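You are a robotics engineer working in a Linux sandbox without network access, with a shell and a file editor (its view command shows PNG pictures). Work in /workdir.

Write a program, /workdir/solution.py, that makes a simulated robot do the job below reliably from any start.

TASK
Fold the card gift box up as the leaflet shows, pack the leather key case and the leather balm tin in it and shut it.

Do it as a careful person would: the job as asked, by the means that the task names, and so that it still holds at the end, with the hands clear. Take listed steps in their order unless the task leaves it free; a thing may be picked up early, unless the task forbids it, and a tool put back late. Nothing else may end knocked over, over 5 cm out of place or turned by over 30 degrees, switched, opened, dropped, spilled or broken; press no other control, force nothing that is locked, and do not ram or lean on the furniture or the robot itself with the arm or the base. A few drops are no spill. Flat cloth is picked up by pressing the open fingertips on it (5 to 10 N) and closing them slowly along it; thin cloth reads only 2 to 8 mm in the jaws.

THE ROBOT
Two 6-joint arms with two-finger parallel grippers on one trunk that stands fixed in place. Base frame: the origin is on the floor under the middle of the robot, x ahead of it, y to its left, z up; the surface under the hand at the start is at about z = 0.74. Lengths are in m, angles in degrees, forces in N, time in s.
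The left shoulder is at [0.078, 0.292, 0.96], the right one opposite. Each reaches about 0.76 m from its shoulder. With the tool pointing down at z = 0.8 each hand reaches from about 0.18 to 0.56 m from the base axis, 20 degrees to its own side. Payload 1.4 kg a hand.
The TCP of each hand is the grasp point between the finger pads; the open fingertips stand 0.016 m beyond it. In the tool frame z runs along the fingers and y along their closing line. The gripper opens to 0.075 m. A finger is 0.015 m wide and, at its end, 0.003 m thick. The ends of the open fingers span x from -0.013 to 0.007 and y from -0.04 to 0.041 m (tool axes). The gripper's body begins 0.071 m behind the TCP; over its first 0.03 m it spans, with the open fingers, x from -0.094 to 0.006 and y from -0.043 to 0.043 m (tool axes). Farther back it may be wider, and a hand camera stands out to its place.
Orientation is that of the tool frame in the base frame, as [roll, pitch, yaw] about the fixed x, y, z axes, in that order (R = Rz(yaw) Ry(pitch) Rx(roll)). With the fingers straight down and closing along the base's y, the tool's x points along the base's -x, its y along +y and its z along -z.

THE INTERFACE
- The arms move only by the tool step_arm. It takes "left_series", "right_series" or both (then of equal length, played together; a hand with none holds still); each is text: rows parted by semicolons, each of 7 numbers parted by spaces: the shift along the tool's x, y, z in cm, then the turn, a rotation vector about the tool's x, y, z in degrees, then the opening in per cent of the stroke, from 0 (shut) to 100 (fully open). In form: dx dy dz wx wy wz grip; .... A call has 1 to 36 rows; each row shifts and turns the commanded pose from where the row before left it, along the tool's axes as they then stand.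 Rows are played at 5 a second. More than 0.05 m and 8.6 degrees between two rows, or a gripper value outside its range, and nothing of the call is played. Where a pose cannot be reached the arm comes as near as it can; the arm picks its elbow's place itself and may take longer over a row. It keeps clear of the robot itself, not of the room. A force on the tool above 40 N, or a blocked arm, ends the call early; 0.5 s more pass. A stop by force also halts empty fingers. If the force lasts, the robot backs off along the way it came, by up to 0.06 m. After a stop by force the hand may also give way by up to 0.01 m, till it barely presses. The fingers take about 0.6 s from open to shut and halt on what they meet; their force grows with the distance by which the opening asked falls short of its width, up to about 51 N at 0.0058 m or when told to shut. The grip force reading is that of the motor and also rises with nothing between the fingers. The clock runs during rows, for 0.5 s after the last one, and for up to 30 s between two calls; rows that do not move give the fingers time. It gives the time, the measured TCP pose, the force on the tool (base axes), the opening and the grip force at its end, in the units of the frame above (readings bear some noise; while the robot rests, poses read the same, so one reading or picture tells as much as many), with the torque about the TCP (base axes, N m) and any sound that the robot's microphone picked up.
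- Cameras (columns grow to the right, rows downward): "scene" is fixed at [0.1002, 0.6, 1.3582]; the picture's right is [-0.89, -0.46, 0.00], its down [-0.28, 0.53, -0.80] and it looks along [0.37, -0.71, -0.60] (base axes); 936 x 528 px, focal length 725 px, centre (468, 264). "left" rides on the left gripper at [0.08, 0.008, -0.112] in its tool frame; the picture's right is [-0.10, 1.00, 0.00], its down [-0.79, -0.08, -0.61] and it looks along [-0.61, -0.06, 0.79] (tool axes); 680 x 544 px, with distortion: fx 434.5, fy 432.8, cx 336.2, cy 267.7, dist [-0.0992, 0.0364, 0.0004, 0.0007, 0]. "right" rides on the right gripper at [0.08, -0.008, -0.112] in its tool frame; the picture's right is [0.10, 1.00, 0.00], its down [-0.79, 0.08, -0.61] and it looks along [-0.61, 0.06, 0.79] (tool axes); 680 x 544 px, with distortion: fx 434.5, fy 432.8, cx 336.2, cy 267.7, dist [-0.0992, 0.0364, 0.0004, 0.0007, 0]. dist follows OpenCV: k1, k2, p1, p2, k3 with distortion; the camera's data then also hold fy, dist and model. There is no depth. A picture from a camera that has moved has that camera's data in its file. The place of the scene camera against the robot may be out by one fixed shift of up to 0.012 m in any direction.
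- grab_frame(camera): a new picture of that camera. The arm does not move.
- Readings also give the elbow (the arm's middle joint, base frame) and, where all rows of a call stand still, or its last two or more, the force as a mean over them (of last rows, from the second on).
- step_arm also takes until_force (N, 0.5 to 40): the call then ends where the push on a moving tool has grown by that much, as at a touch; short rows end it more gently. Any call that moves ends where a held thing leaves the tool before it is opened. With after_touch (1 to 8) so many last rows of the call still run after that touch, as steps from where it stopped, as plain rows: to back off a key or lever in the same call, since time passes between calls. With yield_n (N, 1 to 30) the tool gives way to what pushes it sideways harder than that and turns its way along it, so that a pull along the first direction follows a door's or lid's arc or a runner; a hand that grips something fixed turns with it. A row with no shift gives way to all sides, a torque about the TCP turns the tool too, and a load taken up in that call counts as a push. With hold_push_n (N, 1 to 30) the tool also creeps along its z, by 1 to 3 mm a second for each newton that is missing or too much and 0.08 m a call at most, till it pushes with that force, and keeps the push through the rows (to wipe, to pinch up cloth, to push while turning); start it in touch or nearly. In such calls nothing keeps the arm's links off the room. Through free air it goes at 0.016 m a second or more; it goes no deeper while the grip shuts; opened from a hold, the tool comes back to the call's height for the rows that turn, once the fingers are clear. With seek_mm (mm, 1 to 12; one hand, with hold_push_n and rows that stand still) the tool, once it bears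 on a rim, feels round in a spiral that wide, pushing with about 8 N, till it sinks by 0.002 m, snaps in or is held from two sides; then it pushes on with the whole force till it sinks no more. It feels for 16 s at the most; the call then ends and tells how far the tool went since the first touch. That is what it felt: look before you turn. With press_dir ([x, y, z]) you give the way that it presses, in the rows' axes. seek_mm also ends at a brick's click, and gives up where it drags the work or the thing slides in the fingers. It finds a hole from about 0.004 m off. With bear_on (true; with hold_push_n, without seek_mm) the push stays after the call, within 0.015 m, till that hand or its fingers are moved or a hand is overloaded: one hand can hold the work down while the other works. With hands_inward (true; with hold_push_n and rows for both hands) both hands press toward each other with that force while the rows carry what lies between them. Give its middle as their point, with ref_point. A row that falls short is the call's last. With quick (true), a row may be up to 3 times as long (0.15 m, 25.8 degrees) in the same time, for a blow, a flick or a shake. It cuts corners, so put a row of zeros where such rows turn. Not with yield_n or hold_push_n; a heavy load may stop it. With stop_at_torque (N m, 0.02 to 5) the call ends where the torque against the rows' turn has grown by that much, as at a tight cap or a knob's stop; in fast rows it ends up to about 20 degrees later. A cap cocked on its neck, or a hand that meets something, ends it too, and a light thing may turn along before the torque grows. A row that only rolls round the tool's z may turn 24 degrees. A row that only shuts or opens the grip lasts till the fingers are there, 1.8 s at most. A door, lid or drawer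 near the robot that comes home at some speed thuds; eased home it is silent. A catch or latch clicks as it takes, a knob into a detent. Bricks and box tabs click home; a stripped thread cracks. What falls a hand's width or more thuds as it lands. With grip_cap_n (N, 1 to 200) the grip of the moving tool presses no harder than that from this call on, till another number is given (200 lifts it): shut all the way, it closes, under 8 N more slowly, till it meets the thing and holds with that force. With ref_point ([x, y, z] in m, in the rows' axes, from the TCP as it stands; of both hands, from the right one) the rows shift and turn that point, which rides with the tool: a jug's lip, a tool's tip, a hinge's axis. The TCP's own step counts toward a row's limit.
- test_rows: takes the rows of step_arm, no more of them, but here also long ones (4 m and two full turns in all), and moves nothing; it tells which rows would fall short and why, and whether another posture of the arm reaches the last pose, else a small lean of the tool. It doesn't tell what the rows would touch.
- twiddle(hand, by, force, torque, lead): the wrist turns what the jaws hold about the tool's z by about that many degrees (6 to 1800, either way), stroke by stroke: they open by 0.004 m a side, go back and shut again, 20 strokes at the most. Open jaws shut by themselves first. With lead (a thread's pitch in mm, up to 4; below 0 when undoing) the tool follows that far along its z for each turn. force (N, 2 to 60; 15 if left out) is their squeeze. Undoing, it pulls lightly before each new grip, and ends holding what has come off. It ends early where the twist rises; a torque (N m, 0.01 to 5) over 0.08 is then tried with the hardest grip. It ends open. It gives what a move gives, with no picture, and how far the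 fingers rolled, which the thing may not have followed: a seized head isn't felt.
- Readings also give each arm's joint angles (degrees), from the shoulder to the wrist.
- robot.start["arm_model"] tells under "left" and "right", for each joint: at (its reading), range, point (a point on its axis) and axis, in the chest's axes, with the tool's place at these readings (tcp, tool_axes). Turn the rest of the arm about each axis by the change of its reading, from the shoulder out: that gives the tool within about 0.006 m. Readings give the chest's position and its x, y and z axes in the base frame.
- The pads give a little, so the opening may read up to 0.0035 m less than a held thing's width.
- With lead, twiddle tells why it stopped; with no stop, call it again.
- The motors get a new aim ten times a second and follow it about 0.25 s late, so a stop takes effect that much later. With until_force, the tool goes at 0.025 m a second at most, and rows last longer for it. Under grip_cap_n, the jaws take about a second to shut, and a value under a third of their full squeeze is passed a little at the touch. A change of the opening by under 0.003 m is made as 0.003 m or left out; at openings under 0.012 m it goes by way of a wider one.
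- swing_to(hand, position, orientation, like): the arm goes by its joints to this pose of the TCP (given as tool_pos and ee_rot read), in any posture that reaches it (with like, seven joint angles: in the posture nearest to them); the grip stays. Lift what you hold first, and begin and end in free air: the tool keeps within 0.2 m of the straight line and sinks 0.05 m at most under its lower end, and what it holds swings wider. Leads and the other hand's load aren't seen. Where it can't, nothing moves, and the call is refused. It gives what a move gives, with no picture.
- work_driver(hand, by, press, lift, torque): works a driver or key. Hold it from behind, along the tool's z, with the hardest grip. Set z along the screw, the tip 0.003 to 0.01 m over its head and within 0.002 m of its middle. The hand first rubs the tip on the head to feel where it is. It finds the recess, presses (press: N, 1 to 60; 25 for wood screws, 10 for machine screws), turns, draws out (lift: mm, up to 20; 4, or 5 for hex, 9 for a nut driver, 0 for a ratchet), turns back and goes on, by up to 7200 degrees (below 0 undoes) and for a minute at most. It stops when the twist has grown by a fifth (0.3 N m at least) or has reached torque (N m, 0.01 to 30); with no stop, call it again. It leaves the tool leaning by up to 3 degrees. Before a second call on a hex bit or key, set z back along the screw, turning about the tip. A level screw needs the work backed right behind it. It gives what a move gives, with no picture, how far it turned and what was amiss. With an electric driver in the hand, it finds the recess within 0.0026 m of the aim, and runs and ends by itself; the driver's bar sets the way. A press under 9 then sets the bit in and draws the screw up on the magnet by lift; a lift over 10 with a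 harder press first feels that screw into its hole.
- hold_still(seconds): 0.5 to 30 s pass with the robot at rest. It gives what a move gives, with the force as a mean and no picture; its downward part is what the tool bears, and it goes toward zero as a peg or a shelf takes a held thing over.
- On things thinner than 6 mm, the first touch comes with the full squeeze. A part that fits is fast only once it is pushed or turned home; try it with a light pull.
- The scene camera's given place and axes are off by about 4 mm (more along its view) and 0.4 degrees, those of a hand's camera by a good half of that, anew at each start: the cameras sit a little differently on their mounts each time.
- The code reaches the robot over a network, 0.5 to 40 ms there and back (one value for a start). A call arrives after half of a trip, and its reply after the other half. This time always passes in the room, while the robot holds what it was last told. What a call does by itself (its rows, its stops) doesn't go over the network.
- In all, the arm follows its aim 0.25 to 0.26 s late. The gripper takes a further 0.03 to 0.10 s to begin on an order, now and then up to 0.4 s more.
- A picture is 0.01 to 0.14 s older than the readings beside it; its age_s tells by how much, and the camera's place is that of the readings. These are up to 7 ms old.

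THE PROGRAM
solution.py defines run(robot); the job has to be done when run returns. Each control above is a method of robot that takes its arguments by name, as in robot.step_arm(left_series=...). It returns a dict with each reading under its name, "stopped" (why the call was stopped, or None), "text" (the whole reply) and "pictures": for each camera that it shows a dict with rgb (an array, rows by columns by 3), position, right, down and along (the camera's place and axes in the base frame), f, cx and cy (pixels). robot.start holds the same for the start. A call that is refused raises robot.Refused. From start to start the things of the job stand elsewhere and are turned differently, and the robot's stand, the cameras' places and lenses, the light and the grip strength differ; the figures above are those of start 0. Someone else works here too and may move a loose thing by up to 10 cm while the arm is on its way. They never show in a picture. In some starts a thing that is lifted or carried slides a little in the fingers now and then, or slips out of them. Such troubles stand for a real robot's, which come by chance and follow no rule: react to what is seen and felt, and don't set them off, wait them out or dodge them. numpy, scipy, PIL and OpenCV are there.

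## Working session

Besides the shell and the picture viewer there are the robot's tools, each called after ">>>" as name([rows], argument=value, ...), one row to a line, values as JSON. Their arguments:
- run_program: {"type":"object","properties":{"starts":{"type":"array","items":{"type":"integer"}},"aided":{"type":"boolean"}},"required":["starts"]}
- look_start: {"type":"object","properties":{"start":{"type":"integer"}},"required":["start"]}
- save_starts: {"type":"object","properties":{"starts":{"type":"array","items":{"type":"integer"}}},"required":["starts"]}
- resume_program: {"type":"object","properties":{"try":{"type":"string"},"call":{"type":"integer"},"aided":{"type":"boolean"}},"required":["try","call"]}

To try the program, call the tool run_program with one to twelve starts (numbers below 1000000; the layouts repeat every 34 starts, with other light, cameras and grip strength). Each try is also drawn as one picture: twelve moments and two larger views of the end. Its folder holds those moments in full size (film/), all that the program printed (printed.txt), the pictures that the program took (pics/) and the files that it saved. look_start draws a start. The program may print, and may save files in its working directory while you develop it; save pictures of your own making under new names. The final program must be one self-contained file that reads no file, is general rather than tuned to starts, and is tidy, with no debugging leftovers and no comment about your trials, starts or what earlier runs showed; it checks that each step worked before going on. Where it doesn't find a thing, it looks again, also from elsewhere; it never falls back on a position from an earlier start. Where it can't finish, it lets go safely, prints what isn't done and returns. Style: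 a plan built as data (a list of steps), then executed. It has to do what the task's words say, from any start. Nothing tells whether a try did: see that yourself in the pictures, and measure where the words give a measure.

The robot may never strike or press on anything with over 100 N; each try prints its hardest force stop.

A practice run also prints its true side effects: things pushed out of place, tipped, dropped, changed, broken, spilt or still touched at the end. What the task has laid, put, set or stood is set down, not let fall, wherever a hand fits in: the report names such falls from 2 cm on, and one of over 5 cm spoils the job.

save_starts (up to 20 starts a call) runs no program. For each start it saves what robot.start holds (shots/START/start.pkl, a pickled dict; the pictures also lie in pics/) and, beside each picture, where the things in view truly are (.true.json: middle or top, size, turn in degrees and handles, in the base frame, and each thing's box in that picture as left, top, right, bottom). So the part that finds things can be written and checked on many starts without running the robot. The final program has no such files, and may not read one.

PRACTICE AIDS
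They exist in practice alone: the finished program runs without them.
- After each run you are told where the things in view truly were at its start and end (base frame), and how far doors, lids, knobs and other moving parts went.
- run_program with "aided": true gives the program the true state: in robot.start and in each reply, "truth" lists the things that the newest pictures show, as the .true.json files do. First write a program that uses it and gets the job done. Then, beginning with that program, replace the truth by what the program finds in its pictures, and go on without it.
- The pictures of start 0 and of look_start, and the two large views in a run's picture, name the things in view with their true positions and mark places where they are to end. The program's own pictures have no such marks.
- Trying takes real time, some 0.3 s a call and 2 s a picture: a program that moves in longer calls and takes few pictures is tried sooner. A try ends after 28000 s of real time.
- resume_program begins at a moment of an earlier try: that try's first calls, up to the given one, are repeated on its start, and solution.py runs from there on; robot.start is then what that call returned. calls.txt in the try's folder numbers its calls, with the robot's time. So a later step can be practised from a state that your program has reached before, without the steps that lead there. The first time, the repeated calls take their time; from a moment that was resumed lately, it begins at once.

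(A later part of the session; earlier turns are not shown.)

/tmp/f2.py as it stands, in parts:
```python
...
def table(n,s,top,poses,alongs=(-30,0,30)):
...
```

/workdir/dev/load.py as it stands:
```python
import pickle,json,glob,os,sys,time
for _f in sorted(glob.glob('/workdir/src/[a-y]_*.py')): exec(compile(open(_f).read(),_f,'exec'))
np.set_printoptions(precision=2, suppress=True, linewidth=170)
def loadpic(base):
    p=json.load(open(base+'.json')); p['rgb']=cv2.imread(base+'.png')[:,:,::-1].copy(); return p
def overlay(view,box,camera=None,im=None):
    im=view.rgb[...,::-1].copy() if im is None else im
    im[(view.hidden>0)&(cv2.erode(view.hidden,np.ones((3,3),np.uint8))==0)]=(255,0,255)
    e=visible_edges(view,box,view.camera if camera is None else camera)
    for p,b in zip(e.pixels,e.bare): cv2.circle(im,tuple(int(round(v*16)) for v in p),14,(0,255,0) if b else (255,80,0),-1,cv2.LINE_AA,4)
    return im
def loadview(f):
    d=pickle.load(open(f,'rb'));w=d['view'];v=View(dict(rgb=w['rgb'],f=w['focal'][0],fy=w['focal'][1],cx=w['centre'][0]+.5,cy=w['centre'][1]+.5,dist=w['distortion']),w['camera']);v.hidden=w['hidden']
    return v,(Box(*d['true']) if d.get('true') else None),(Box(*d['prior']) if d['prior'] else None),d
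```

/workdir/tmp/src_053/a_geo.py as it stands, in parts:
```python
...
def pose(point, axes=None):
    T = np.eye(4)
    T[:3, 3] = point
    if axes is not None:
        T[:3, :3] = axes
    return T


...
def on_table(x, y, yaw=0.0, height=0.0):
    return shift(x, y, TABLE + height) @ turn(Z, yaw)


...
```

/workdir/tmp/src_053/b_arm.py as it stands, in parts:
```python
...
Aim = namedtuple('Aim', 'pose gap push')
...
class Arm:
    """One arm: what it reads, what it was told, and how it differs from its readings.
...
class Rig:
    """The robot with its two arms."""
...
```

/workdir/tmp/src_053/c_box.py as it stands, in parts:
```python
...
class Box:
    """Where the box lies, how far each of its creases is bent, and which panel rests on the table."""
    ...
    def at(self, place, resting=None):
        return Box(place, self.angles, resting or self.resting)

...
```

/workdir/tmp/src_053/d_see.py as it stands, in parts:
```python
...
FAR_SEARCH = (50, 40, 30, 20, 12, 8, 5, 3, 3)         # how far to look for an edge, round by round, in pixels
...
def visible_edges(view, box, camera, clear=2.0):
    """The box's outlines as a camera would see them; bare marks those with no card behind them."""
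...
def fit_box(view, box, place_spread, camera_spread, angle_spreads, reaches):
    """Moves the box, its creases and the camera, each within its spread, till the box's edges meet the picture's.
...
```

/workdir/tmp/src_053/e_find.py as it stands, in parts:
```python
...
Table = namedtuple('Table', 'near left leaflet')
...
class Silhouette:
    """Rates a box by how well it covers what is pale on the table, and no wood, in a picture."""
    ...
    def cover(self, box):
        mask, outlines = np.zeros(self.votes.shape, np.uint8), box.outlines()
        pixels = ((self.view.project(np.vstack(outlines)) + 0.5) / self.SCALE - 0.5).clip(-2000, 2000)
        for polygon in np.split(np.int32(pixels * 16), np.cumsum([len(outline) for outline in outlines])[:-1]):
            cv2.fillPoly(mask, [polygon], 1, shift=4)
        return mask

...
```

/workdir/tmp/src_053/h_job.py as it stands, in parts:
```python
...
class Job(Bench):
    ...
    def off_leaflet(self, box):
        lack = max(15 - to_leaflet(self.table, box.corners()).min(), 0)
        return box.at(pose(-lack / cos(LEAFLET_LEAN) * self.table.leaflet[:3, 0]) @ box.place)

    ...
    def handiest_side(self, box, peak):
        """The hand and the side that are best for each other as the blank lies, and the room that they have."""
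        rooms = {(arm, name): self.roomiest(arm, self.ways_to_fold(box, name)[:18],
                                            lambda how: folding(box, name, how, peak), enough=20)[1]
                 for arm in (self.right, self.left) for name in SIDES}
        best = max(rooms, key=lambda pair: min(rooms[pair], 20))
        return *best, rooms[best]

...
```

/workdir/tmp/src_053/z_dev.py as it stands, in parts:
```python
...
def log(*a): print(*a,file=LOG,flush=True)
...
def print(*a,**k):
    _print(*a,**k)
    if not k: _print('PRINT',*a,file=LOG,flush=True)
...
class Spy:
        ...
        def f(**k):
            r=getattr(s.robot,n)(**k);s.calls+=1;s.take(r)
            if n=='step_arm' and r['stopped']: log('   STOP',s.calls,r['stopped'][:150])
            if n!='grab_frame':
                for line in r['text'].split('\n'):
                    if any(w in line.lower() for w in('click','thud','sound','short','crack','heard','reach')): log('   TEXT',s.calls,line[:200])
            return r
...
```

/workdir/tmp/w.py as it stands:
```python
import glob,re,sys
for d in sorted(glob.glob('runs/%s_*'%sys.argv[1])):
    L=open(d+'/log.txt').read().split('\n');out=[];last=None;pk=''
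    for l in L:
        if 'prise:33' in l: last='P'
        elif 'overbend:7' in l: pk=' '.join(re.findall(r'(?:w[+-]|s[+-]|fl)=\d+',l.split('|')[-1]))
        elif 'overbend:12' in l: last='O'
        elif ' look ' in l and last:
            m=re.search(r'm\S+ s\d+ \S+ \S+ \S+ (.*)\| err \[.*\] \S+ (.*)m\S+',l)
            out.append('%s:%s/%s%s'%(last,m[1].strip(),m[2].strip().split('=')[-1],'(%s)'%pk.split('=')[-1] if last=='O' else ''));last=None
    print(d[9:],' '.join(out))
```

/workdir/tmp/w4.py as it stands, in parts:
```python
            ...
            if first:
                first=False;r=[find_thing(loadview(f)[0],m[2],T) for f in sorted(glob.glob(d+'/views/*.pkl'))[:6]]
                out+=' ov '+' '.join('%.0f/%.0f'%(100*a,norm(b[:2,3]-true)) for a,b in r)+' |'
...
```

View /workdir/tmp/v.png

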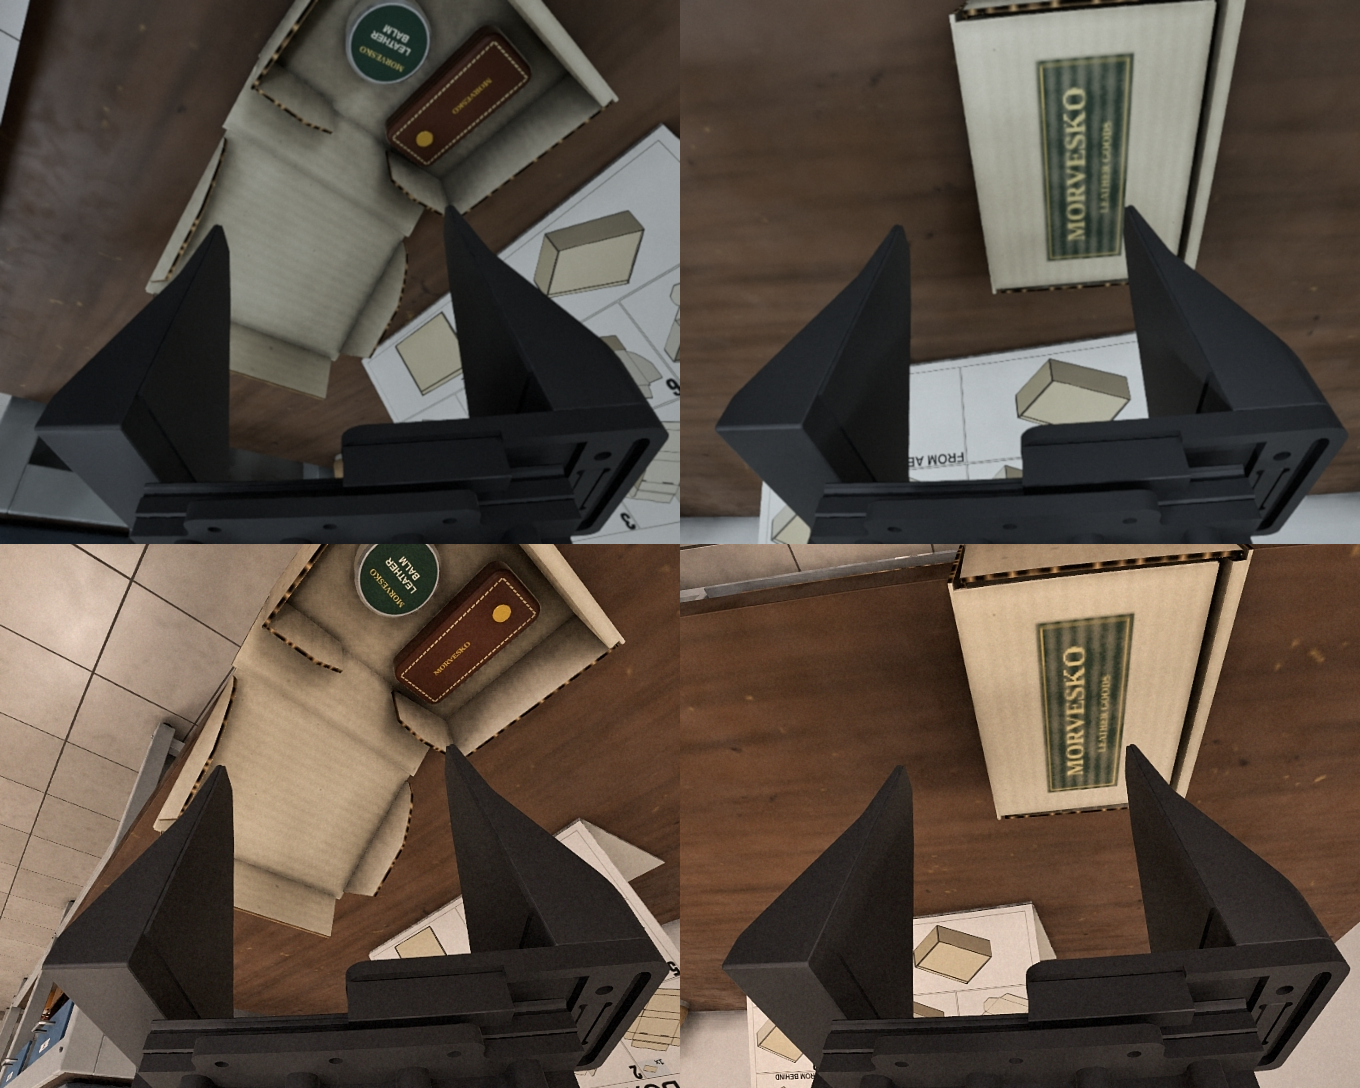

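View /workdir/tmp/leaf.png

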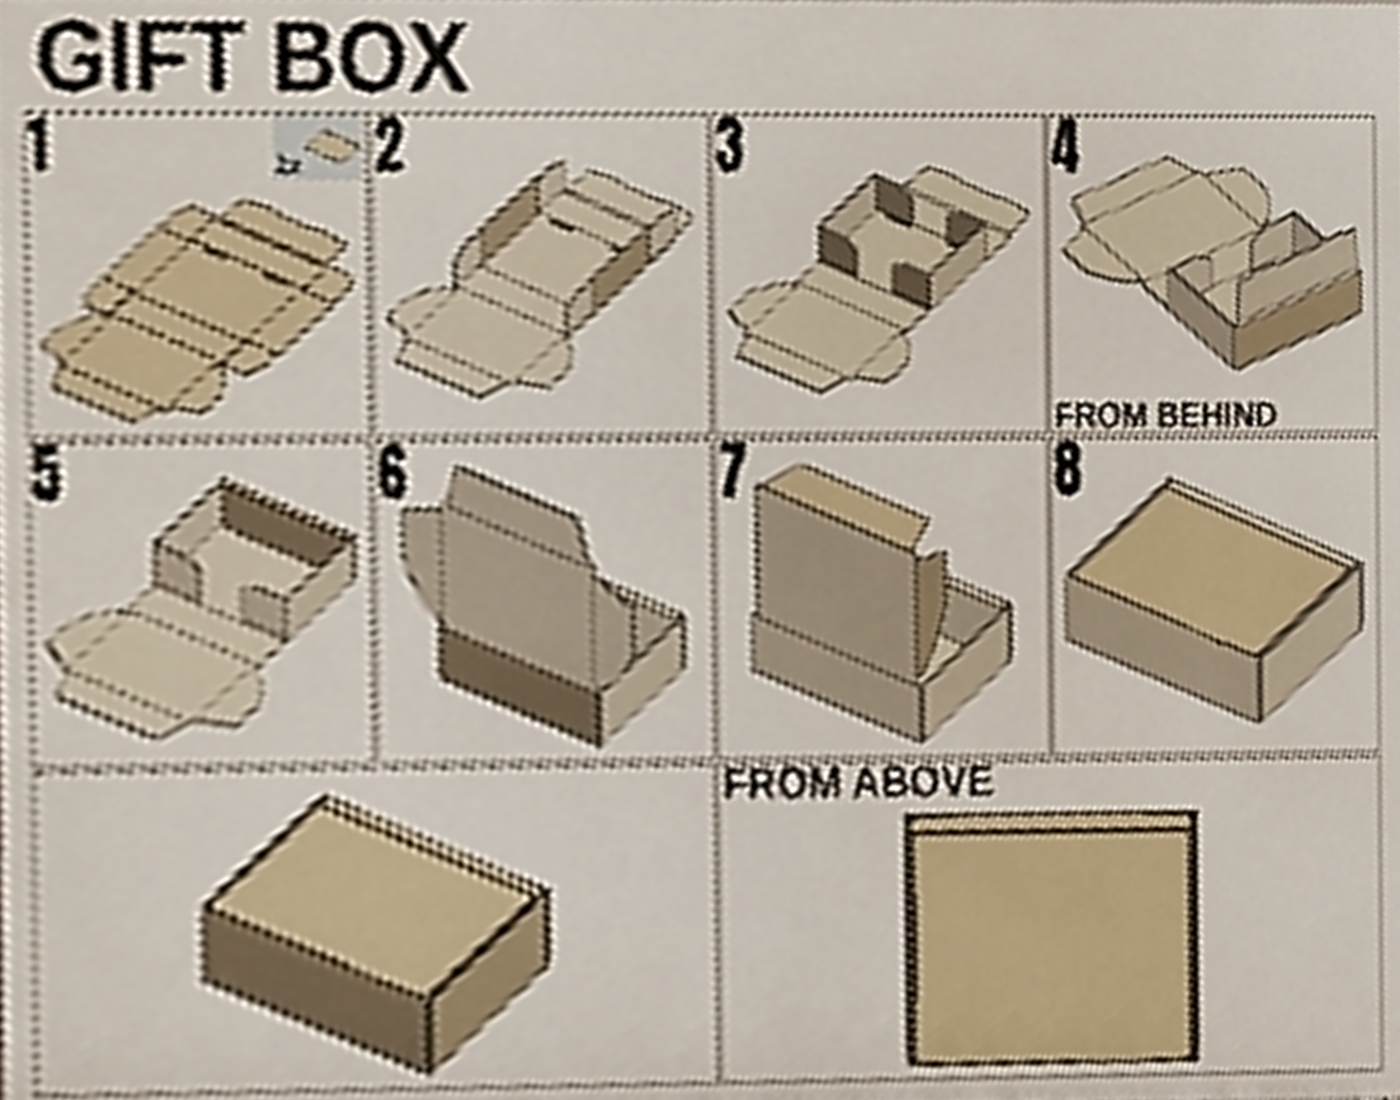

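```bash
cd /workdir; cat > tmp/s7.py <<'E'
exec(open('dev/load.py').read())
def load(run,call):
    d=pickle.load(open('runs/%s/state_%d.pkl'%(run,call),'rb'));j=Job.__new__(Job);j.rig=Rig.__new__(Rig);j.rig.arms={}
    for s,a in d['arms'].items():
        arm=Arm.__new__(Arm);arm.__dict__.update(a,aim=Aim(*a['aim']));j.rig.arms[s]=arm
    j.left,j.right=j.rig.arms['left'],j.rig.arms['right']
    for k,v in d['job'].items():
        if isinstance(v,tuple) and len(v) and isinstance(v[0],str): v=Box(*v[1:]) if v[0]=='BOX' else Table(*v[1:]) if v[0]=='TABLE' else v
        setattr(j,k,v)
    return j
if __name__=='__main__':
    j=load('053_start7',66);print(j.handiest_side(j.box,149)[1:],j.line,j.left.flaws,j.right.flaws)
    x,y=j.box.place[:2,3];line=max(j.line,j.table.near+92)
    for dx in(30,0,-30,-60):
        row=[]
        for to in range(-265,126,65):
            b=j.off_leaflet(j.box.at(pose([line+dx-x,to-y,0])@j.box.place));a,n,r=j.handiest_side(b,149);row.append('%.0f,%.0f %s%s %.0f'%(*b.place[:2,3],a.side[0],n[-1],r))
        print(' | '.join(row))
E
python3 tmp/s7.py; python3 tmp/w.py 053; for s in 5 8 34; do grep -B2 "passed its limit" runs/053_start$s/log.txt | head -2 | cut -c1-100;  grep -A14 "PRINT Trying to fold the other" runs/053_start$s/log.txt | grep "prise:1\|chose"| cut -c1-100; done
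```

```text
('side-', np.float64(3.163966575473033)) 362.56134620938633 [-0.37  0.4  -1.36  3.15 -0.24 -4.78 -0.28 -0.23 -0.42  0.21 -0.1   0.08  1.4  -1.85 -2.27] [-0.44 -0.37 -0.19  2.84 -0.07 -1.31  0.19  0.03 -0.36 -0.06  0.11  0.05  3.85  0.93 -2.85]
393,-265 r- -0 | 393,-200 r- -0 | 393,-135 r- 9 | 393,-70 r- 14 | 393,-5 l- 13 | 388,58 l- 15 | 393,125 l- 5
363,-265 r- -3 | 363,-200 r- -0 | 363,-135 r- -2 | 363,-70 r- -3 | 363,-5 r- -1 | 363,60 l- 4 | 363,125 l- -1
333,-265 r+ -2 | 333,-200 r- -1 | 333,-135 r- -2 | 333,-70 r- -3 | 333,-5 r- -5 | 333,60 l- -6 | 333,125 l- -3
303,-265 r+ -4 | 303,-200 r- -1 | 303,-135 r- -1 | 303,-70 r- -3 | 303,-5 r- -7 | 303,60 l- -11 | 303,125 l- -4
start11 P:s-=13/12 P:s+=15/14 P:w+=16/16 P:w-=18/16 P:fl=18/16
start12 P:s-=8/6 P:s-=16/11 P:s+=15/14 P:w+=22/17 P:w-=21/16 P:fl=16/15
start25 P:s-=9/7 P:s-=14/12 P:s+=15/14 P:w+=23/18 P:w-=19/16 P:fl=19/15
start32 P:s-=17/15 P:s+=15/13 P:w+=0/1 P:w+=18/16 P:w-=20/18 P:fl=18/15
start33 P:s-=14/13 P:s+=18/17 P:w+=19/18 P:w-=17/17 P:fl=18/16
start34 P:s-=17/13 P:s+=16/15 P:w+=17/16 P:w-=19/17 P:fl=18/16
start37 P:s-=14/12 P:s+=14/13 P:w+=17/16 P:w-=20/18 P:fl=18/15
start4 P:s-=16/15 P:s+=18/16 P:w+=20/19 P:w-=17/17 P:fl=19/17
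start5 P:s-=16/14 P:s+=16/14 P:w+=19/15 P:w-=18/17 P:fl=17/16
start6 P:s-=15/12 P:s+=18/17 P:w+=20/18 P:w-=19/17 P:fl=18/17
start7 
start8 P:s-=10/10 P:s-=11/12 P:s+=16/14 P:w+=20/16 P:w-=18/16 P:fl=19/17
  102 prise:10 R[115 -1 7] a[-1 0 0] F[0 -1 2] g74.8/0 | 401 -30 137  
  103 prise:13 R[118 3 2] a[-3 -4 -1] F[-1 3 28] g74.8/0 | 401 -30 137  
   chose grip:1 R (180, 10, 0) room 29
   chose grip:1 R (180, 10, 0) room 29
  119 prise:10 R[112 2 7] a[1 -2 1] F[0 8 3] g74.8/0 | 405 -35 136  
  123 prise:13 R[114 2 3] a[-1 -3 -2] F[0 2 25] g74.8/0 | 405 -35 137  
  124 prise:16 R[109 3 3] a[-4 -3 -2] F[3 0 23] g65.5/11 | 403 -32 137  
  107 prise:10 R[112 0 6] a[1 0 1] F[0 2 1] g74.9/0 | 403 -29 137  
  111 prise:13 R[113 6 -1] a[-1 -6 2] F[0 -2 26] g74.7/0 | 403 -29 137  
   chose grip:1 R (180, 10, 0) room 29
   chose grip:1 R (180, 10, 0) room 29
  127 prise:10 R[113 2 6] a[0 -1 2] F[0 -1 1] g74.7/0 | 407 -34 137  
  131 prise:13 R[114 4 1] a[-1 -3 0] F[0 0 24] g74.5/0 | 407 -35 137  
  132 prise:16 R[109 4 1] a[-4 -3 0] F[3 -1 22] g65.2/9 | 405 -32 137  
  130 prise:10 R[113 0 4] a[0 0 2] F[0 0 1] g74.8/0 | 398 -28 138  
  133 prise:13 R[112 2 1] a[0 -2 0] F[0 1 27] g74.5/0 | 398 -28 138  
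   chose grip:1 R (180, 10, 0) room 25
   chose grip:1 R (180, 10, 0) room 27
  149 prise:10 R[111 1 6] a[-1 -1 1] F[-1 2 2] g75.1/0 | 400 -30 137  
  153 prise:13 R[109 0 2] a[2 0 -1] F[1 -1 22] g74.8/0 | 400 -30 137  
  154 prise:16 R[105 1 2] a[-1 0 -1] F[2 -2 21] g67.0/13 | 398 -28 137  
```

```bash
cd /workdir; for s in 32 12 11; do python3 dev/brief.py 053_start$s "roll the front" "raise the back" | grep -v "chose\|pin:\|withdraw\|PRINT" | sed -n '1p;7,34p' | cut -c1-120; done; sed -n 1,5p runs/053_start34/log.txt | cut -c1-200
```

```text
== 053_start32
 205 roll_over:13 L[0 -54 21] a[0 1 -7] F[3 -3 5] g32.2/2 | 401 -30 180 in=45 fe-=90 
 206 roll_over:19 L[-1 -61 17] a[1 -2 -9] F[-3 2 4] g13.8/12 | 401 -30 180 to=73 in=99 fe+=90 
 207 draw_down:4 L[-1 -63 17] a[1 0 -10] F[-1 0 3] g9.4/27 | 401 -30 180 to=70 in=109 
 208 draw_down:13 L[2 -68 10] a[-2 3 -1] F[0 1 27] g8.8/29 | 401 -30 180 to=76 in=104 
 TEXT 209 heard: click, click
 209 draw_down:14 L[0 -63 29] a[-1 0 -1] F[-1 1 -2] g13.8/0 | 401 -30 180 to=80 in=99 
 210 draw_down:4 L[1 -64 29] a[-1 1 -1] F[2 -2 0] g9.1/31 | 401 -30 180 
 211 draw_down:16 L[1 -64 103] a[-1 0 0] F[0 0 -3] g29.9/0 | 401 -30 180 
 215 look L m0.000 s4064 401 -27 180 fr=87 | err [0 -2] -0.4 fr=90 m0.000 
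 215 look L m0.000 s4083 400 -26 180 fr=89 | err [0 -3] -0.3 fr=90 m0.000 
STEP press its tabs home call 215 t=508 06:37:15
 216 lock_front:12 L[0 -66 67] a[0 1 1] F[-2 1 1] g0.0/46 | 401 -29 180 
 219 lock_front:14 L[-8 -100 96] a[1 1 -1] F[-4 4 -1] g0.0/46 | 402 -63 185 
== 053_start12
 214 roll_over:13 L[1 -53 26] a[0 1 5] F[-1 1 4] g41.0/1 | 403 -33 180 fr=88 to=97 in=31 fe+=90 fe-=90 
 215 roll_over:13 L[0 -55 17] a[1 -1 -3] F[3 -2 4] g33.1/2 | 403 -33 180 in=49 
 216 roll_over:19 L[-1 -66 7] a[2 -1 0] F[-4 4 0] g12.5/0 | 403 -33 180 to=80 in=99 
 TEXT 217 heard: click, click
 217 draw_down:4 L[-1 -65 7] a[2 -1 0] F[-1 1 0] g8.6/35 | 403 -33 180 fr=90 
 218 draw_down:16 L[0 -68 81] a[0 1 2] F[1 1 -4] g29.6/0 | 403 -33 180 
 224 look L m0.000 s3838 403 -33 180 fr=78 | err [0 -1] -0.1 fr=90 m0.000 
 224 look L m0.000 s3836 402 -31 180 fr=90 | err [0 -3] 0.1 fr=90 m0.000 
STEP press its tabs home call 224 t=523 06:38:45
 225 lock_front:12 L[1 -62 67] a[-1 -1 1] F[0 0 1] g0.0/45 | 402 -34 180 
 229 lock_front:14 L[0 -62 95] a[0 -1 0] F[6 -5 -2] g0.0/44 | 402 -34 180 to=92 in=88 
== 053_start11
 197 roll_over:13 L[-1 -54 17] a[1 0 -3] F[2 -3 5] g31.8/1 | 404 -31 180 in=52 
 198 roll_over:19 L[-1 -63 10] a[0 -1 -2] F[-3 2 0] g12.3/0 | 405 -31 180 fr=90 to=79 in=100 
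 199 draw_down:4 L[-1 -63 9] a[1 -1 -2] F[0 -1 1] g8.8/34 | 405 -31 180 
 TEXT 200 heard: click, click
 200 draw_down:13 L[2 -67 6] a[-3 1 2] F[0 0 27] g8.8/34 | 405 -31 180 
 STOP 201 stopped in row 4 (left hand): the force on the tool passed its limit at 40 N (the readings are from after the 
 201 draw_down:14 L[1 -65 5] a[-1 -1 0] F[-2 2 0] g13.6/0 | 405 -31 180 to=80 in=99 
 202 relieve:3 L[1 -65 5] a[0 -1 0] F[-1 -1 1] g13.6/0 | 405 -31 180 
 203 relieve:3 R[2 47 4] a[0 0 0] F[0 -1 2] g0.0/44 | 405 -31 180 
 204 back_off:5 R[21 156 109] a[-4 -2 2] F[0 -1 -2] g0.0/44 | 405 -31 180 
 207 relieve:3 R[175 420 214] a[0 0 0] F[0 0 0] g0.0/45 | 405 -31 180 
 208 relieve:3 L[1 -65 5] a[-1 -1 0] F[1 0 1] g13.6/0 | 405 -31 180 
 209 back_off:5 L[15 -66 85] a[-1 0 1] F[-1 0 -2] g38.8/0 | 405 -31 180 
 213 look L m0.000 s3777 405 -33 180 fr=77 | err [0 2] 0.2 fr=90 m0.000 
 215 look L m0.000 s4407 403 -32 180 fr=79 to=38 in=65 | err [2 1] -0.3 fr=90 to=80 in=99 m0.000 
 215 look L m0.000 s4320 404 -28 180 fr=90 to=100 in=87 | err [1 -2] -0.3 fr=90 to=80 in=99 m0.000 
STEP press its tabs home call 215 t=517 06:38:39
 216 lock_front:12 L[2 -60 66] a[0 0 1] F[1 0 1] g0.0/44 | 405 -31 180 
 219 lock_front:14 L[0 -61 97] a[2 0 -2] F[6 -4 -2] g0.0/45 | 405 -31 180 to=93 in=86 
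STEP find the blank, the leaflet and the things call 0 t=0 06:17:29
  9 calibrated 5 miss 0.54 315 -49 164 table [184 544 616 -68 -8] line 400 gauge [0 -2] 0.1 lens [0. 0. 0.] [0. 0. 0.]
PRINT Trying to find the blank, the leaflet and the things: the blank does not show well
  27 relieve:3 L[223 -453 209] a[1 -1 0] F[0 -1 1] g0.0/38 | 315 -49 164  
  28 relieve:3 R[50 21 83] a[-1 0 0] F[-1 -1 0] g75.1/0 | 315 -49 164  
```

```bash
cd /workdir; for d in runs/053_* runs/050_*; do echo -n "${d:5} "; grep -m2 "lock_front:" $d/log.txt | sed -E 's/ +/ /g; s/lock_front:[0-9]+ //; s/F\[[^]]*\] g[0-9.\/]+//; s/^ [0-9]+//' | tr '\n' ' '; grep -o " to=[0-9]*" $d/log.txt | tail -1;  done; grep -h "chose lock_front" runs/053_*/log.txt | sort | uniq -c | head -5
```

```text
053_start11  chose L (180, 0, 0) room 48  L[2 -60 66] a[0 0 1]  | 405 -31 180   to=88
053_start12  chose L (180, 0, 0) room 47  L[1 -62 67] a[-1 -1 1]  | 402 -34 180   to=88
053_start25  chose L (180, 0, 0) room 56  L[2 -64 67] a[-1 -1 0]  | 405 -31 180   to=82
053_start32  chose L (180, 0, 0) room 63  L[0 -66 67] a[0 1 1]  | 401 -29 180   to=79
053_start33  chose L (180, 0, 0) room 55  L[2 -65 67] a[-1 0 1]  | 405 -31 180   to=80
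053_start34  chose L (180, 0, 0) room 56  L[2 -66 67] a[-4 1 0]  | 405 -32 180   to=84
053_start37  chose L (180, 0, 0) room 66  L[0 -62 67] a[-1 -1 1]  | 404 -30 180   to=87
053_start4  chose L (180, 0, 0) room 49  L[2 -66 65] a[-3 1 3]  | 405 -32 180   to=83
053_start5  chose L (180, 0, 0) room 61  L[1 -65 67] a[-1 0 1]  | 405 -31 180   to=83
053_start6  chose L (180, 0, 0) room 56  L[2 -63 66] a[-1 -1 2]  | 405 -30 180   to=80
053_start7 053_start8  chose L (180, 0, 0) room 50  L[2 -65 66] a[-1 1 1]  | 406 -30 180   to=83
050_start0  chose L (180, 0, 0) room 57  L[2 -65 65] a[-2 0 2]  | 406 -30 180   to=85
050_start1  chose L (180, 0, 0) room 51  L[0 -65 65] a[0 0 3]  | 404 -31 180   to=85
050_start10  chose L (180, 0, 0) room 66  L[0 -62 67] a[-2 -1 1]  | 406 -30 180   to=94
050_start2  chose L (180, 0, 0) room 40  L[0 -64 66] a[0 -1 2]  | 401 -31 180   to=92
050_start20  chose L (180, 0, 0) room 65  L[2 -66 66] a[-2 0 1]  | 383 -30 180   to=83
050_start23  chose L (180, 0, 0) room 68  L[1 -62 65] a[-1 0 3]  | 378 -31 180   to=92
050_start24  chose L (180, 0, 0) room 59  L[1 -65 65] a[-1 -1 2]  | 407 -29 180   to=85
050_start26  chose L (180, 0, 0) room 61  L[3 -60 69] a[-2 -2 -2]  | 403 -28 180   to=85
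050_start27  chose L (180, 0, 0) room 31  L[2 -64 67] a[0 0 0]  | 446 -28 180   to=87
050_start3  chose L (180, 0, 0) room 66  L[1 -65 68] a[-2 0 -1]  | 406 -29 180   to=88
050_start31  chose L (180, 0, 0) room 55  L[2 -66 67] a[-2 1 1]  | 406 -30 180   to=70
050_start9  chose L (180, 0, 0) room 65  L[3 -63 63] a[-4 0 5]  | 404 -29 180   to=93
      1    chose lock_front:10 L (180, 0, 0) room 47
      1    chose lock_front:10 L (180, 0, 0) room 48
      1    chose lock_front:10 L (180, 0, 0) room 49
      1    chose lock_front:10 L (180, 0, 0) room 50
      1    chose lock_front:10 L (180, 0, 0) room 55
```

```bash
cd /workdir; cat dev/fake.py; grep -h "calibrated 2\|calibrated 1" runs/053_*/log.txt | cut -c1-150; python3 - <<'E'
exec(open('tmp/s7.py').read().split("if __name__")[0])
for d in sorted(glob.glob('runs/053_*')):
    c=sorted(int(f.split('_')[-1][:-4]) for f in glob.glob(d+'/state_*'))[2];j=load(d[5:],c);print(d[9:],np.round(j.left.flaws[:6],1),np.round(j.right.flaws[:6],1))
E
```

```text
"""Dry run of solution.py with a kinematic stand-in for the robot: finds crashes and unreachable plans."""
import sys,os,pickle,numpy as np,time
N=int(sys.argv[1]);os.makedirs('/tmp/fake/%d'%N,exist_ok=True);os.chdir('/tmp/fake/%d'%N)
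G={};exec(compile(open('/workdir/solution.py').read(),'solution.py','exec'),G);globals().update({k:v for k,v in G.items() if k[0]!='_'})
from scipy.spatial.transform import Rotation as Rot
D=pickle.load(open('/workdir/tmp/lay.pkl','rb'))[N]
class Fake:
    class Refused(Exception): pass
    def __init__(s,n):
        s.start=pickle.load(open(f'/workdir/shots/{n}/start.pkl','rb'));s.T={k:read_pose(s.start,k)@shift(z=-15) for k in('left','right')};s.g=dict(left=75,right=75);s.t=0;s.text=''
    def reply(s):
        r=dict(text=s.text,stopped=None,t=s.t);s.text=''
        for k,T in s.T.items(): r.update({k+'_tool_pos':T[:3,3]/1000,k+'_ee_rot':Rot.from_matrix(T[:3,:3]).as_euler('xyz',degrees=True),k+'_ft_force':[0,0,0],k+'_finger_gap':s.g[k]/1000,k+'_grip_force':0,k+'_joint angles':[0]*7})
        return r
    def step_arm(s,**k):
        J=G['JOB'];f=sys._getframe();names=[]
        while f: names.append(f.f_code.co_name);f=f.f_back
        for side in s.T:
            if side+'_series' in k:
                rows=k[side+'_series'].split(';');assert len(rows)<=36
                s.g[side]=max(float(rows[-1].split()[6])*.75,50 if 'take' in names else 8.6 if 'draw_down' in names else 60 if 'prise' in names else 2.5);a=J.rig.arms[side];s.T[side]=link_poses(side,a.goal)[-1]@shift(z=-15)
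        if 'lock_front' in names and len(rows)>18: s.text='click, click'
        s.t+=len(rows)*.2+.5;return s.reply()
    def hold_still(s,seconds): s.t+=seconds;return s.reply()
def _look(self,arm,boxes,*a): self.box=boxes[-1] if len(boxes)>1 and boxes[-1].resting==boxes[0].resting else self.box;return True
Dev.look=_look
def survey(self):
    self.view=lambda arm:None;self.overview();del self.view
    n,l,lx,ly,lyaw=D['table'];self.table=Table(n,max(l,430),on_table(lx,ly,lyaw));self.box=Box(box_at(*D['box']));self.things={k:on_table(*v) for k,v in D['things'].items()}
    if len(sys.argv)>3:
        for arm in(self.right,self.left):
            self.park(self.other(arm))
            for i,T in enumerate(self.survey_poses(arm)): self.rig.play((Way(arm).swing(T) if i else self.travel(arm,T,75)).wait(2))
PLAN[0]=PLAN[0]._replace(act=survey)
def find(self,name,height=0): self.hover(self.left,self.things[name][:3,3]);return self.things[name]
Dev.find=find;G['ATTEMPTS']=1;G['_print']=lambda *a,**k: k and __builtins__.print(*a,**k)
def checked(self,*ways,**o):
    J=G['JOB'];n=max(len(w.aims) for w in ways);worst=(99,);near=(99,);jump=0
    for i in range(n):
        P={a.side:a.aim for a in self.arms.values()};P.update({w.arm.side:w.aims[min(i,len(w.aims)-1)] for w in ways if w.aims})
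        for w in ways:
            worst=min(worst,(round(J.room(w.arm,P[w.arm.side].pose,P[w.arm.side].gap)),w.arm.side,i,n))
        if norm((P['left'].pose-P['right'].pose)[:3,3])<350: near=min(near,(round(between_arms(P['left'].pose,P['right'].pose)),i,n))
    if worst[0]<1 or near[0]<0:
        f=sys._getframe(1);log('   !!',self.robot.calls,'%s:%d<%s'%(f.f_code.co_name,f.f_lineno-f.f_code.co_firstlineno,f.f_back.f_code.co_name),worst if worst[0]<1 else '',near if near[0]<0 else '')
    return G['_play'](self,*ways,**o)
Rig.play=checked
G['run'](Fake(N))
L=open('log.txt').read().split('\n');step=''
if len(sys.argv)>2 and sys.argv[2]=='v': __builtins__.print('\n'.join(L))
else:
    out=[]
    for l in L:
        if l.startswith('STEP'): step=l[5:].split(' call')[0];t=l.split('t=')[1].split()[0]
        elif l and not l.startswith('   TEXT') and l!='DONE' and not('chose' in l and int(l.split()[-1])>=6): out.append('   [%s] %s'%(step,l.strip()))
    __builtins__.print('\n'.join(['%d t=%s'%(N,t)]+out))
  43 calibrated 22 miss 1.39 446 46 199 table [240 644 680 4 -14] line 400 gauge [7 -2] 0.0 lens [-2.2 -0.4  2.6] [0.1 2.8 2.1]
  43 calibrated 22 miss 1.19 436 -6 168 table [280 648 684 -4 2] line 400 gauge [-1 0] -0.5 lens [ 2.5 -1.  -0.8] [-2.3 -0.9  1.4]
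  44 calibrated 20 miss 1.17 493 -81 150 table [332 544 752 -112 16] line 400 gauge [3 -3] -0.1 lens [-2.3 -0.5  1. ] [-1.4  1.4 -1.3]
  43 calibrated 22 miss 1.27 337 -34 183 table [176 592 604 -108 8] line 399 gauge [-7 -5] -0.5 lens [-0.2  0.8  2.6] [ 0.7  2.5 -1.8]
  43 calibrated 22 miss 1.08 503 -113 187 table [336 548 712 -12 10] line 400 gauge [8 -1] 0.3 lens [-0.1 -0.6  5.3] [0.4 1.5 1.3]
  77 calibrated 15 miss 1.20 323 -48 163 table [192 548 624 -68 -8] line 400 gauge [8 -1] -0.2 lens [-1.   0.   3.9] [-2.4 -0.6  2.2]
  43 calibrated 22 miss 1.08 346 -46 208 table [180 596 584 -132 2] line 400 gauge [-2 -2] 0.2 lens [ 0.9  2.5 -2.9] [-3.1 -0.4  2. ]
  43 calibrated 21 miss 1.57 488 -187 176 table [336 492 728 -268 14] line 400 gauge [9 -6] -0.4 lens [ 3.9 -0.1 -1.9] [-2.6  1.3 -0.4]
  44 calibrated 21 miss 1.25 456 -193 181 table [280 444 664 -204 4] line 400 gauge [1 -3] 0.1 lens [ 3.5  2.3 -1.2] [-0.9  0.9 -0.6]
  43 calibrated 21 miss 1.38 494 -202 211 table [324 448 748 -252 8] line 400 gauge [1 2] -0.0 lens [-1.  -0.1  1.1] [-4.9 -1.4  2.4]
  44 calibrated 22 miss 1.22 371 -46 183 table [176 596 604 -64 18] line 363 gauge [-6 -2] -0.0 lens [0.9 1.2 0.4] [ 0.6 -1.8  1.8]
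  44 calibrated 22 miss 1.58 410 -42 190 table [236 596 616 -80 4] line 400 gauge [3 -4] -0.1 lens [ 3.3  1.5 -2. ] [-2.  -1.8 -1.6]
start11 [-0.4 -0.3 -0.3 -2.4  0.5  2.5] [-0.5 -0.4 -0.4 -0.2  0.  -0.6]
start12 [-0.1 -0.2 -0.6 -1.6 -0.3 -2.2] [-0.4 -0.6  0.2  3.2  0.4  3.4]
start25 [-0.2 -0.2 -0.7  0.3 -0.3 -0.5] [-0.1 -0.4 -0.8 -0.7  1.2  1.4]
start32 [ 0.4  0.2 -0.8  2.3  1.1 -4.5] [ 0.4 -0.6 -0.1  3.1  3.5 -3.4]
start33 [ 0.   0.1 -1.2 -0.2  2.2  1.7] [-0.2 -0.2 -1.  -1.6 -0.6 -1.1]
start34 [-0.2 -0.1  0.1 -0.7 -0.1 -2.9] [ 0.1 -0.5 -0.2 -4.1  0.9 -0.6]
start37 [-0.2  0.3 -0.5  3.7  1.5  1.3] [ 0.3 -0.5 -1.  -2.   1.3 -1.5]
start4 [-0.2  0.2 -0.8 -2.3  0.1  1.9] [-0.5 -0.6 -0.3 -2.2  0.6 -1. ]
start5 [-0.3 -0.  -1.2  2.2  0.4  0.2] [-0.3 -0.8 -0.  -1.5 -0.3  0.1]
start6 [-0.2 -0.6 -0.   0.5  1.7 -2.3] [-0.3 -0.7 -0.2  0.7 -0.6  2. ]
start7 [-0.4  0.4 -1.4  3.2 -0.2 -4.8] [-0.4 -0.4 -0.2  2.8 -0.1 -1.3]
start8 [-0.2  0.1 -0.4 -1.7  0.1  4.2] [-0.5 -0.6  0.2  0.8 -0.  -2.2]
```

```bash
cd /workdir; cat > tmp/w5.py <<'E'
exec(open('dev/load.py').read())
d='runs/053_start34';ims=[]
for f in sorted(glob.glob(d+'/views/*.pkl')):
    n=int(f[-7:-4])
    if n>78: break
    v,t,p,D=loadview(f);p=p or t;fit=fit_box(v,p,(0.01,0.01),(15,5),{},FAR_SEARCH);e=visible_edges(v,p,fit.camera)
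    print(n,'%.2f'%fit.share,e.bare.sum(),end=' | ')
    if fit.share<.85 and n>10: im=overlay(v,p,fit.camera);cv2.putText(im,'%d %.2f'%(n,fit.share),(5,30),0,1,(255,255,255),2);ims.append(cv2.resize(im,None,fx=.66,fy=.66,interpolation=cv2.INTER_AREA))
cv2.imwrite('tmp/v.png',np.vstack([np.hstack(ims[:3]),np.hstack(ims[3:6])]))
E
python3 tmp/w5.py
```

```text
2 1.00 67 | 3 0.99 131 | 5 1.00 188 | 6 1.00 256 | 8 0.68 312 | 9 0.94 227 | 12 0.76 204 | 14 0.80 269 | 16 0.92 189 | 18 0.30 135 | 20 0.94 187 | 22 0.93 246 | 24 0.84 185 | 26 0.90 183 | 35 0.73 44 | 36 1.00 122 | 38 0.99 128 | 39 1.00 211 | 41 0.71 349 | 42 0.99 187 | 45 0.84 259 | 47 0.89 141 | 49 0.80 267 | 51 0.89 150 | 53 0.99 120 | 55 0.99 107 | 57 0.93 192 | 59 0.67 235 | 63 0.96 191 | 65 0.68 242 | 67 0.70 309 | 69 0.98 119 | 71 0.97 228 | 73 0.98 176 | 75 0.99 154 | 77 0.94 165 | 
```

View /workdir/tmp/v.png

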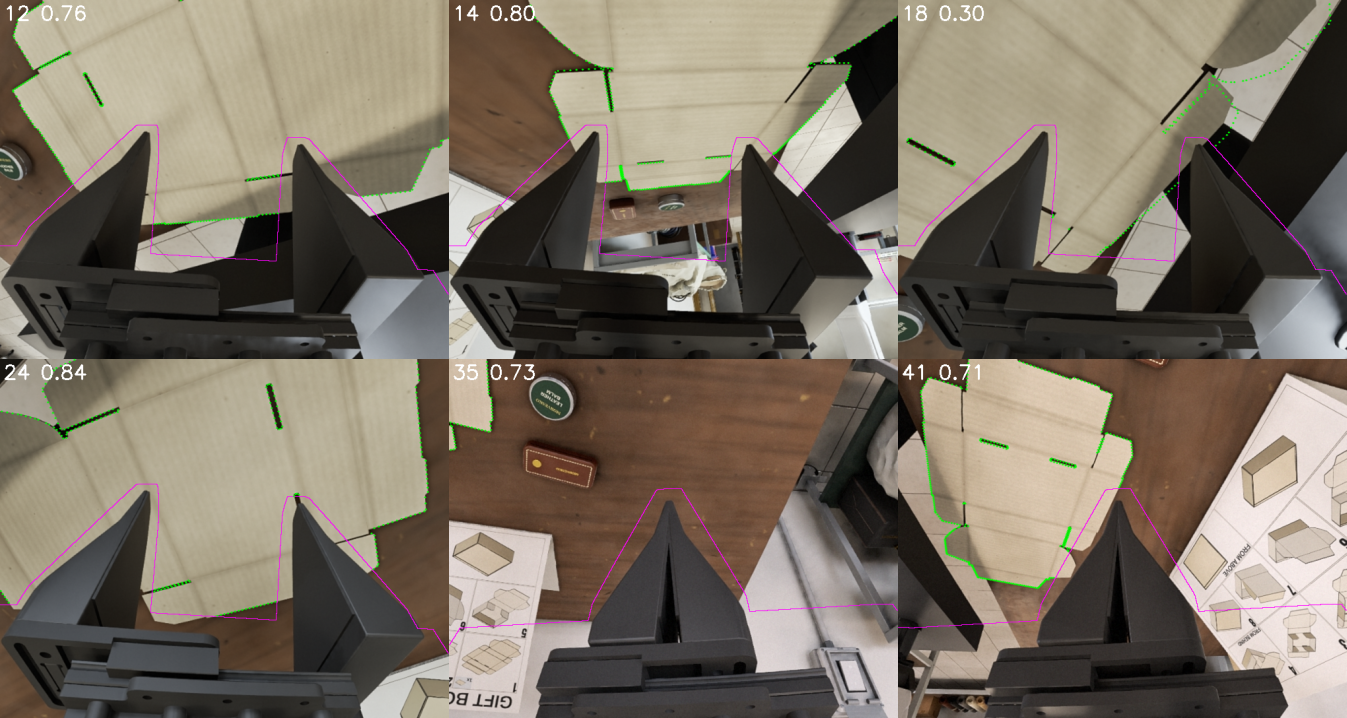

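```bash
cd /workdir; cat > tmp/w5.py <<'E'
exec(open('dev/load.py').read())
import re
R=[]
for d in (sorted(glob.glob('runs/053_*'))+sorted(glob.glob('runs/050_*')))[int(sys.argv[1])::2]:
    last=int(re.findall(r'(\d+) calibrated',open(d+'/log.txt').read())[-1])
    for f in sorted(glob.glob(d+'/views/*.pkl')):
        n=int(f[-7:-4])
        if n>last: break
        v,t,p,D=loadview(f);p=p or t;fit=fit_box(v,p,(0.01,0.01),(15,5),{},FAR_SEARCH)
        if fit.share<.85:
            e=visible_edges(v,p,fit.camera);v.camera=fit.camera
            m=Silhouette(v,Table(0,700,on_table(2000,0)),{});c=m.cover(p)>0;wood=cv2.erode(np.uint8(c&(m.votes<-.5)),np.ones((2,2),np.uint8)).sum()
            R.append('%.2f n%d wood%d %s/%d'%(fit.share,e.bare.sum(),wood,d[5:].replace('_start',':'),n))
print('\n'.join(R))
E
export OMP_NUM_THREADS=1; python3 tmp/w5.py 0 > tmp/o0.txt & python3 tmp/w5.py 1 > tmp/o1.txt; wait; sort -r tmp/o0.txt tmp/o1.txt | paste - - - 
```

```text
0.85 n215 wood1 053:25/30	0.85 n198 wood0 050:2/14	0.84 n316 wood0 050:2/8
0.84 n259 wood0 053:34/45	0.84 n255 wood0 050:20/16	0.84 n185 wood0 053:34/24
0.83 n245 wood0 050:1/14	0.83 n227 wood0 050:1/9	0.82 n216 wood0 053:25/32
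0.81 n214 wood4 050:0/37	0.80 n269 wood0 053:34/14	0.80 n267 wood0 053:34/49
0.78 n205 wood0 050:0/12	0.76 n204 wood0 053:34/12	0.73 n44 wood0 053:34/35
0.71 n349 wood0 053:34/41	0.71 n312 wood0 050:0/8	0.71 n239 wood2 050:0/29
0.70 n309 wood0 053:34/67	0.69 n299 wood0 050:0/33	0.68 n312 wood0 053:34/8
0.68 n242 wood4 053:34/65	0.67 n235 wood6 053:34/59	0.66 n275 wood0 050:20/8
0.66 n245 wood6 050:20/31	0.56 n160 wood6 050:20/26	0.41 n267 wood109 050:1/16
0.38 n280 wood7 050:20/29	0.30 n135 wood1 053:34/18	0.29 n134 wood2 050:0/16
0.28 n127 wood1 050:20/12	0.14 n88 wood304 050:31/2	0.00 n9 wood3 053:6/2
0.00 n53 wood69 053:4/2	0.00 n18 wood15 053:5/2	0.00 n0 wood0 050:20/2
```

```bash
cd /workdir && wc -l src/*.py && ls runs | tail -15 && cat dev/mk.sh && cat dev/all.py
```

```text
   109 src/a_geo.py
   286 src/b_arm.py
    87 src/c_box.py
   253 src/d_see.py
   208 src/e_find.py
   289 src/f_job.py
   157 src/g_meet.py
   729 src/h_job.py
   127 src/z_dev.py
  2245 total
050_start9
051_start2
052_start1
053_start11
053_start12
053_start25
053_start32
053_start33
053_start34
053_start37
053_start4
053_start5
053_start6
053_start7
053_start8
#!/bin/bash
cd /workdir; cat src/[a-y]_*.py src/z_dev.py "$@" > solution.py; python3 -m py_compile solution.py
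RESUME={908:('050_start2',388),836:('050_start1',358),861:('050_start9',369),896:('050_start24',382)}
def experiment(robot):
    global ATTEMPTS
    t=robot.start['t'];near=[v for k,v in RESUME.items() if abs(k-t)<2]
    ATTEMPTS=1 if near else 3
    assert near or t<1
    go(begin(robot,*(near[0] if near else())))
```

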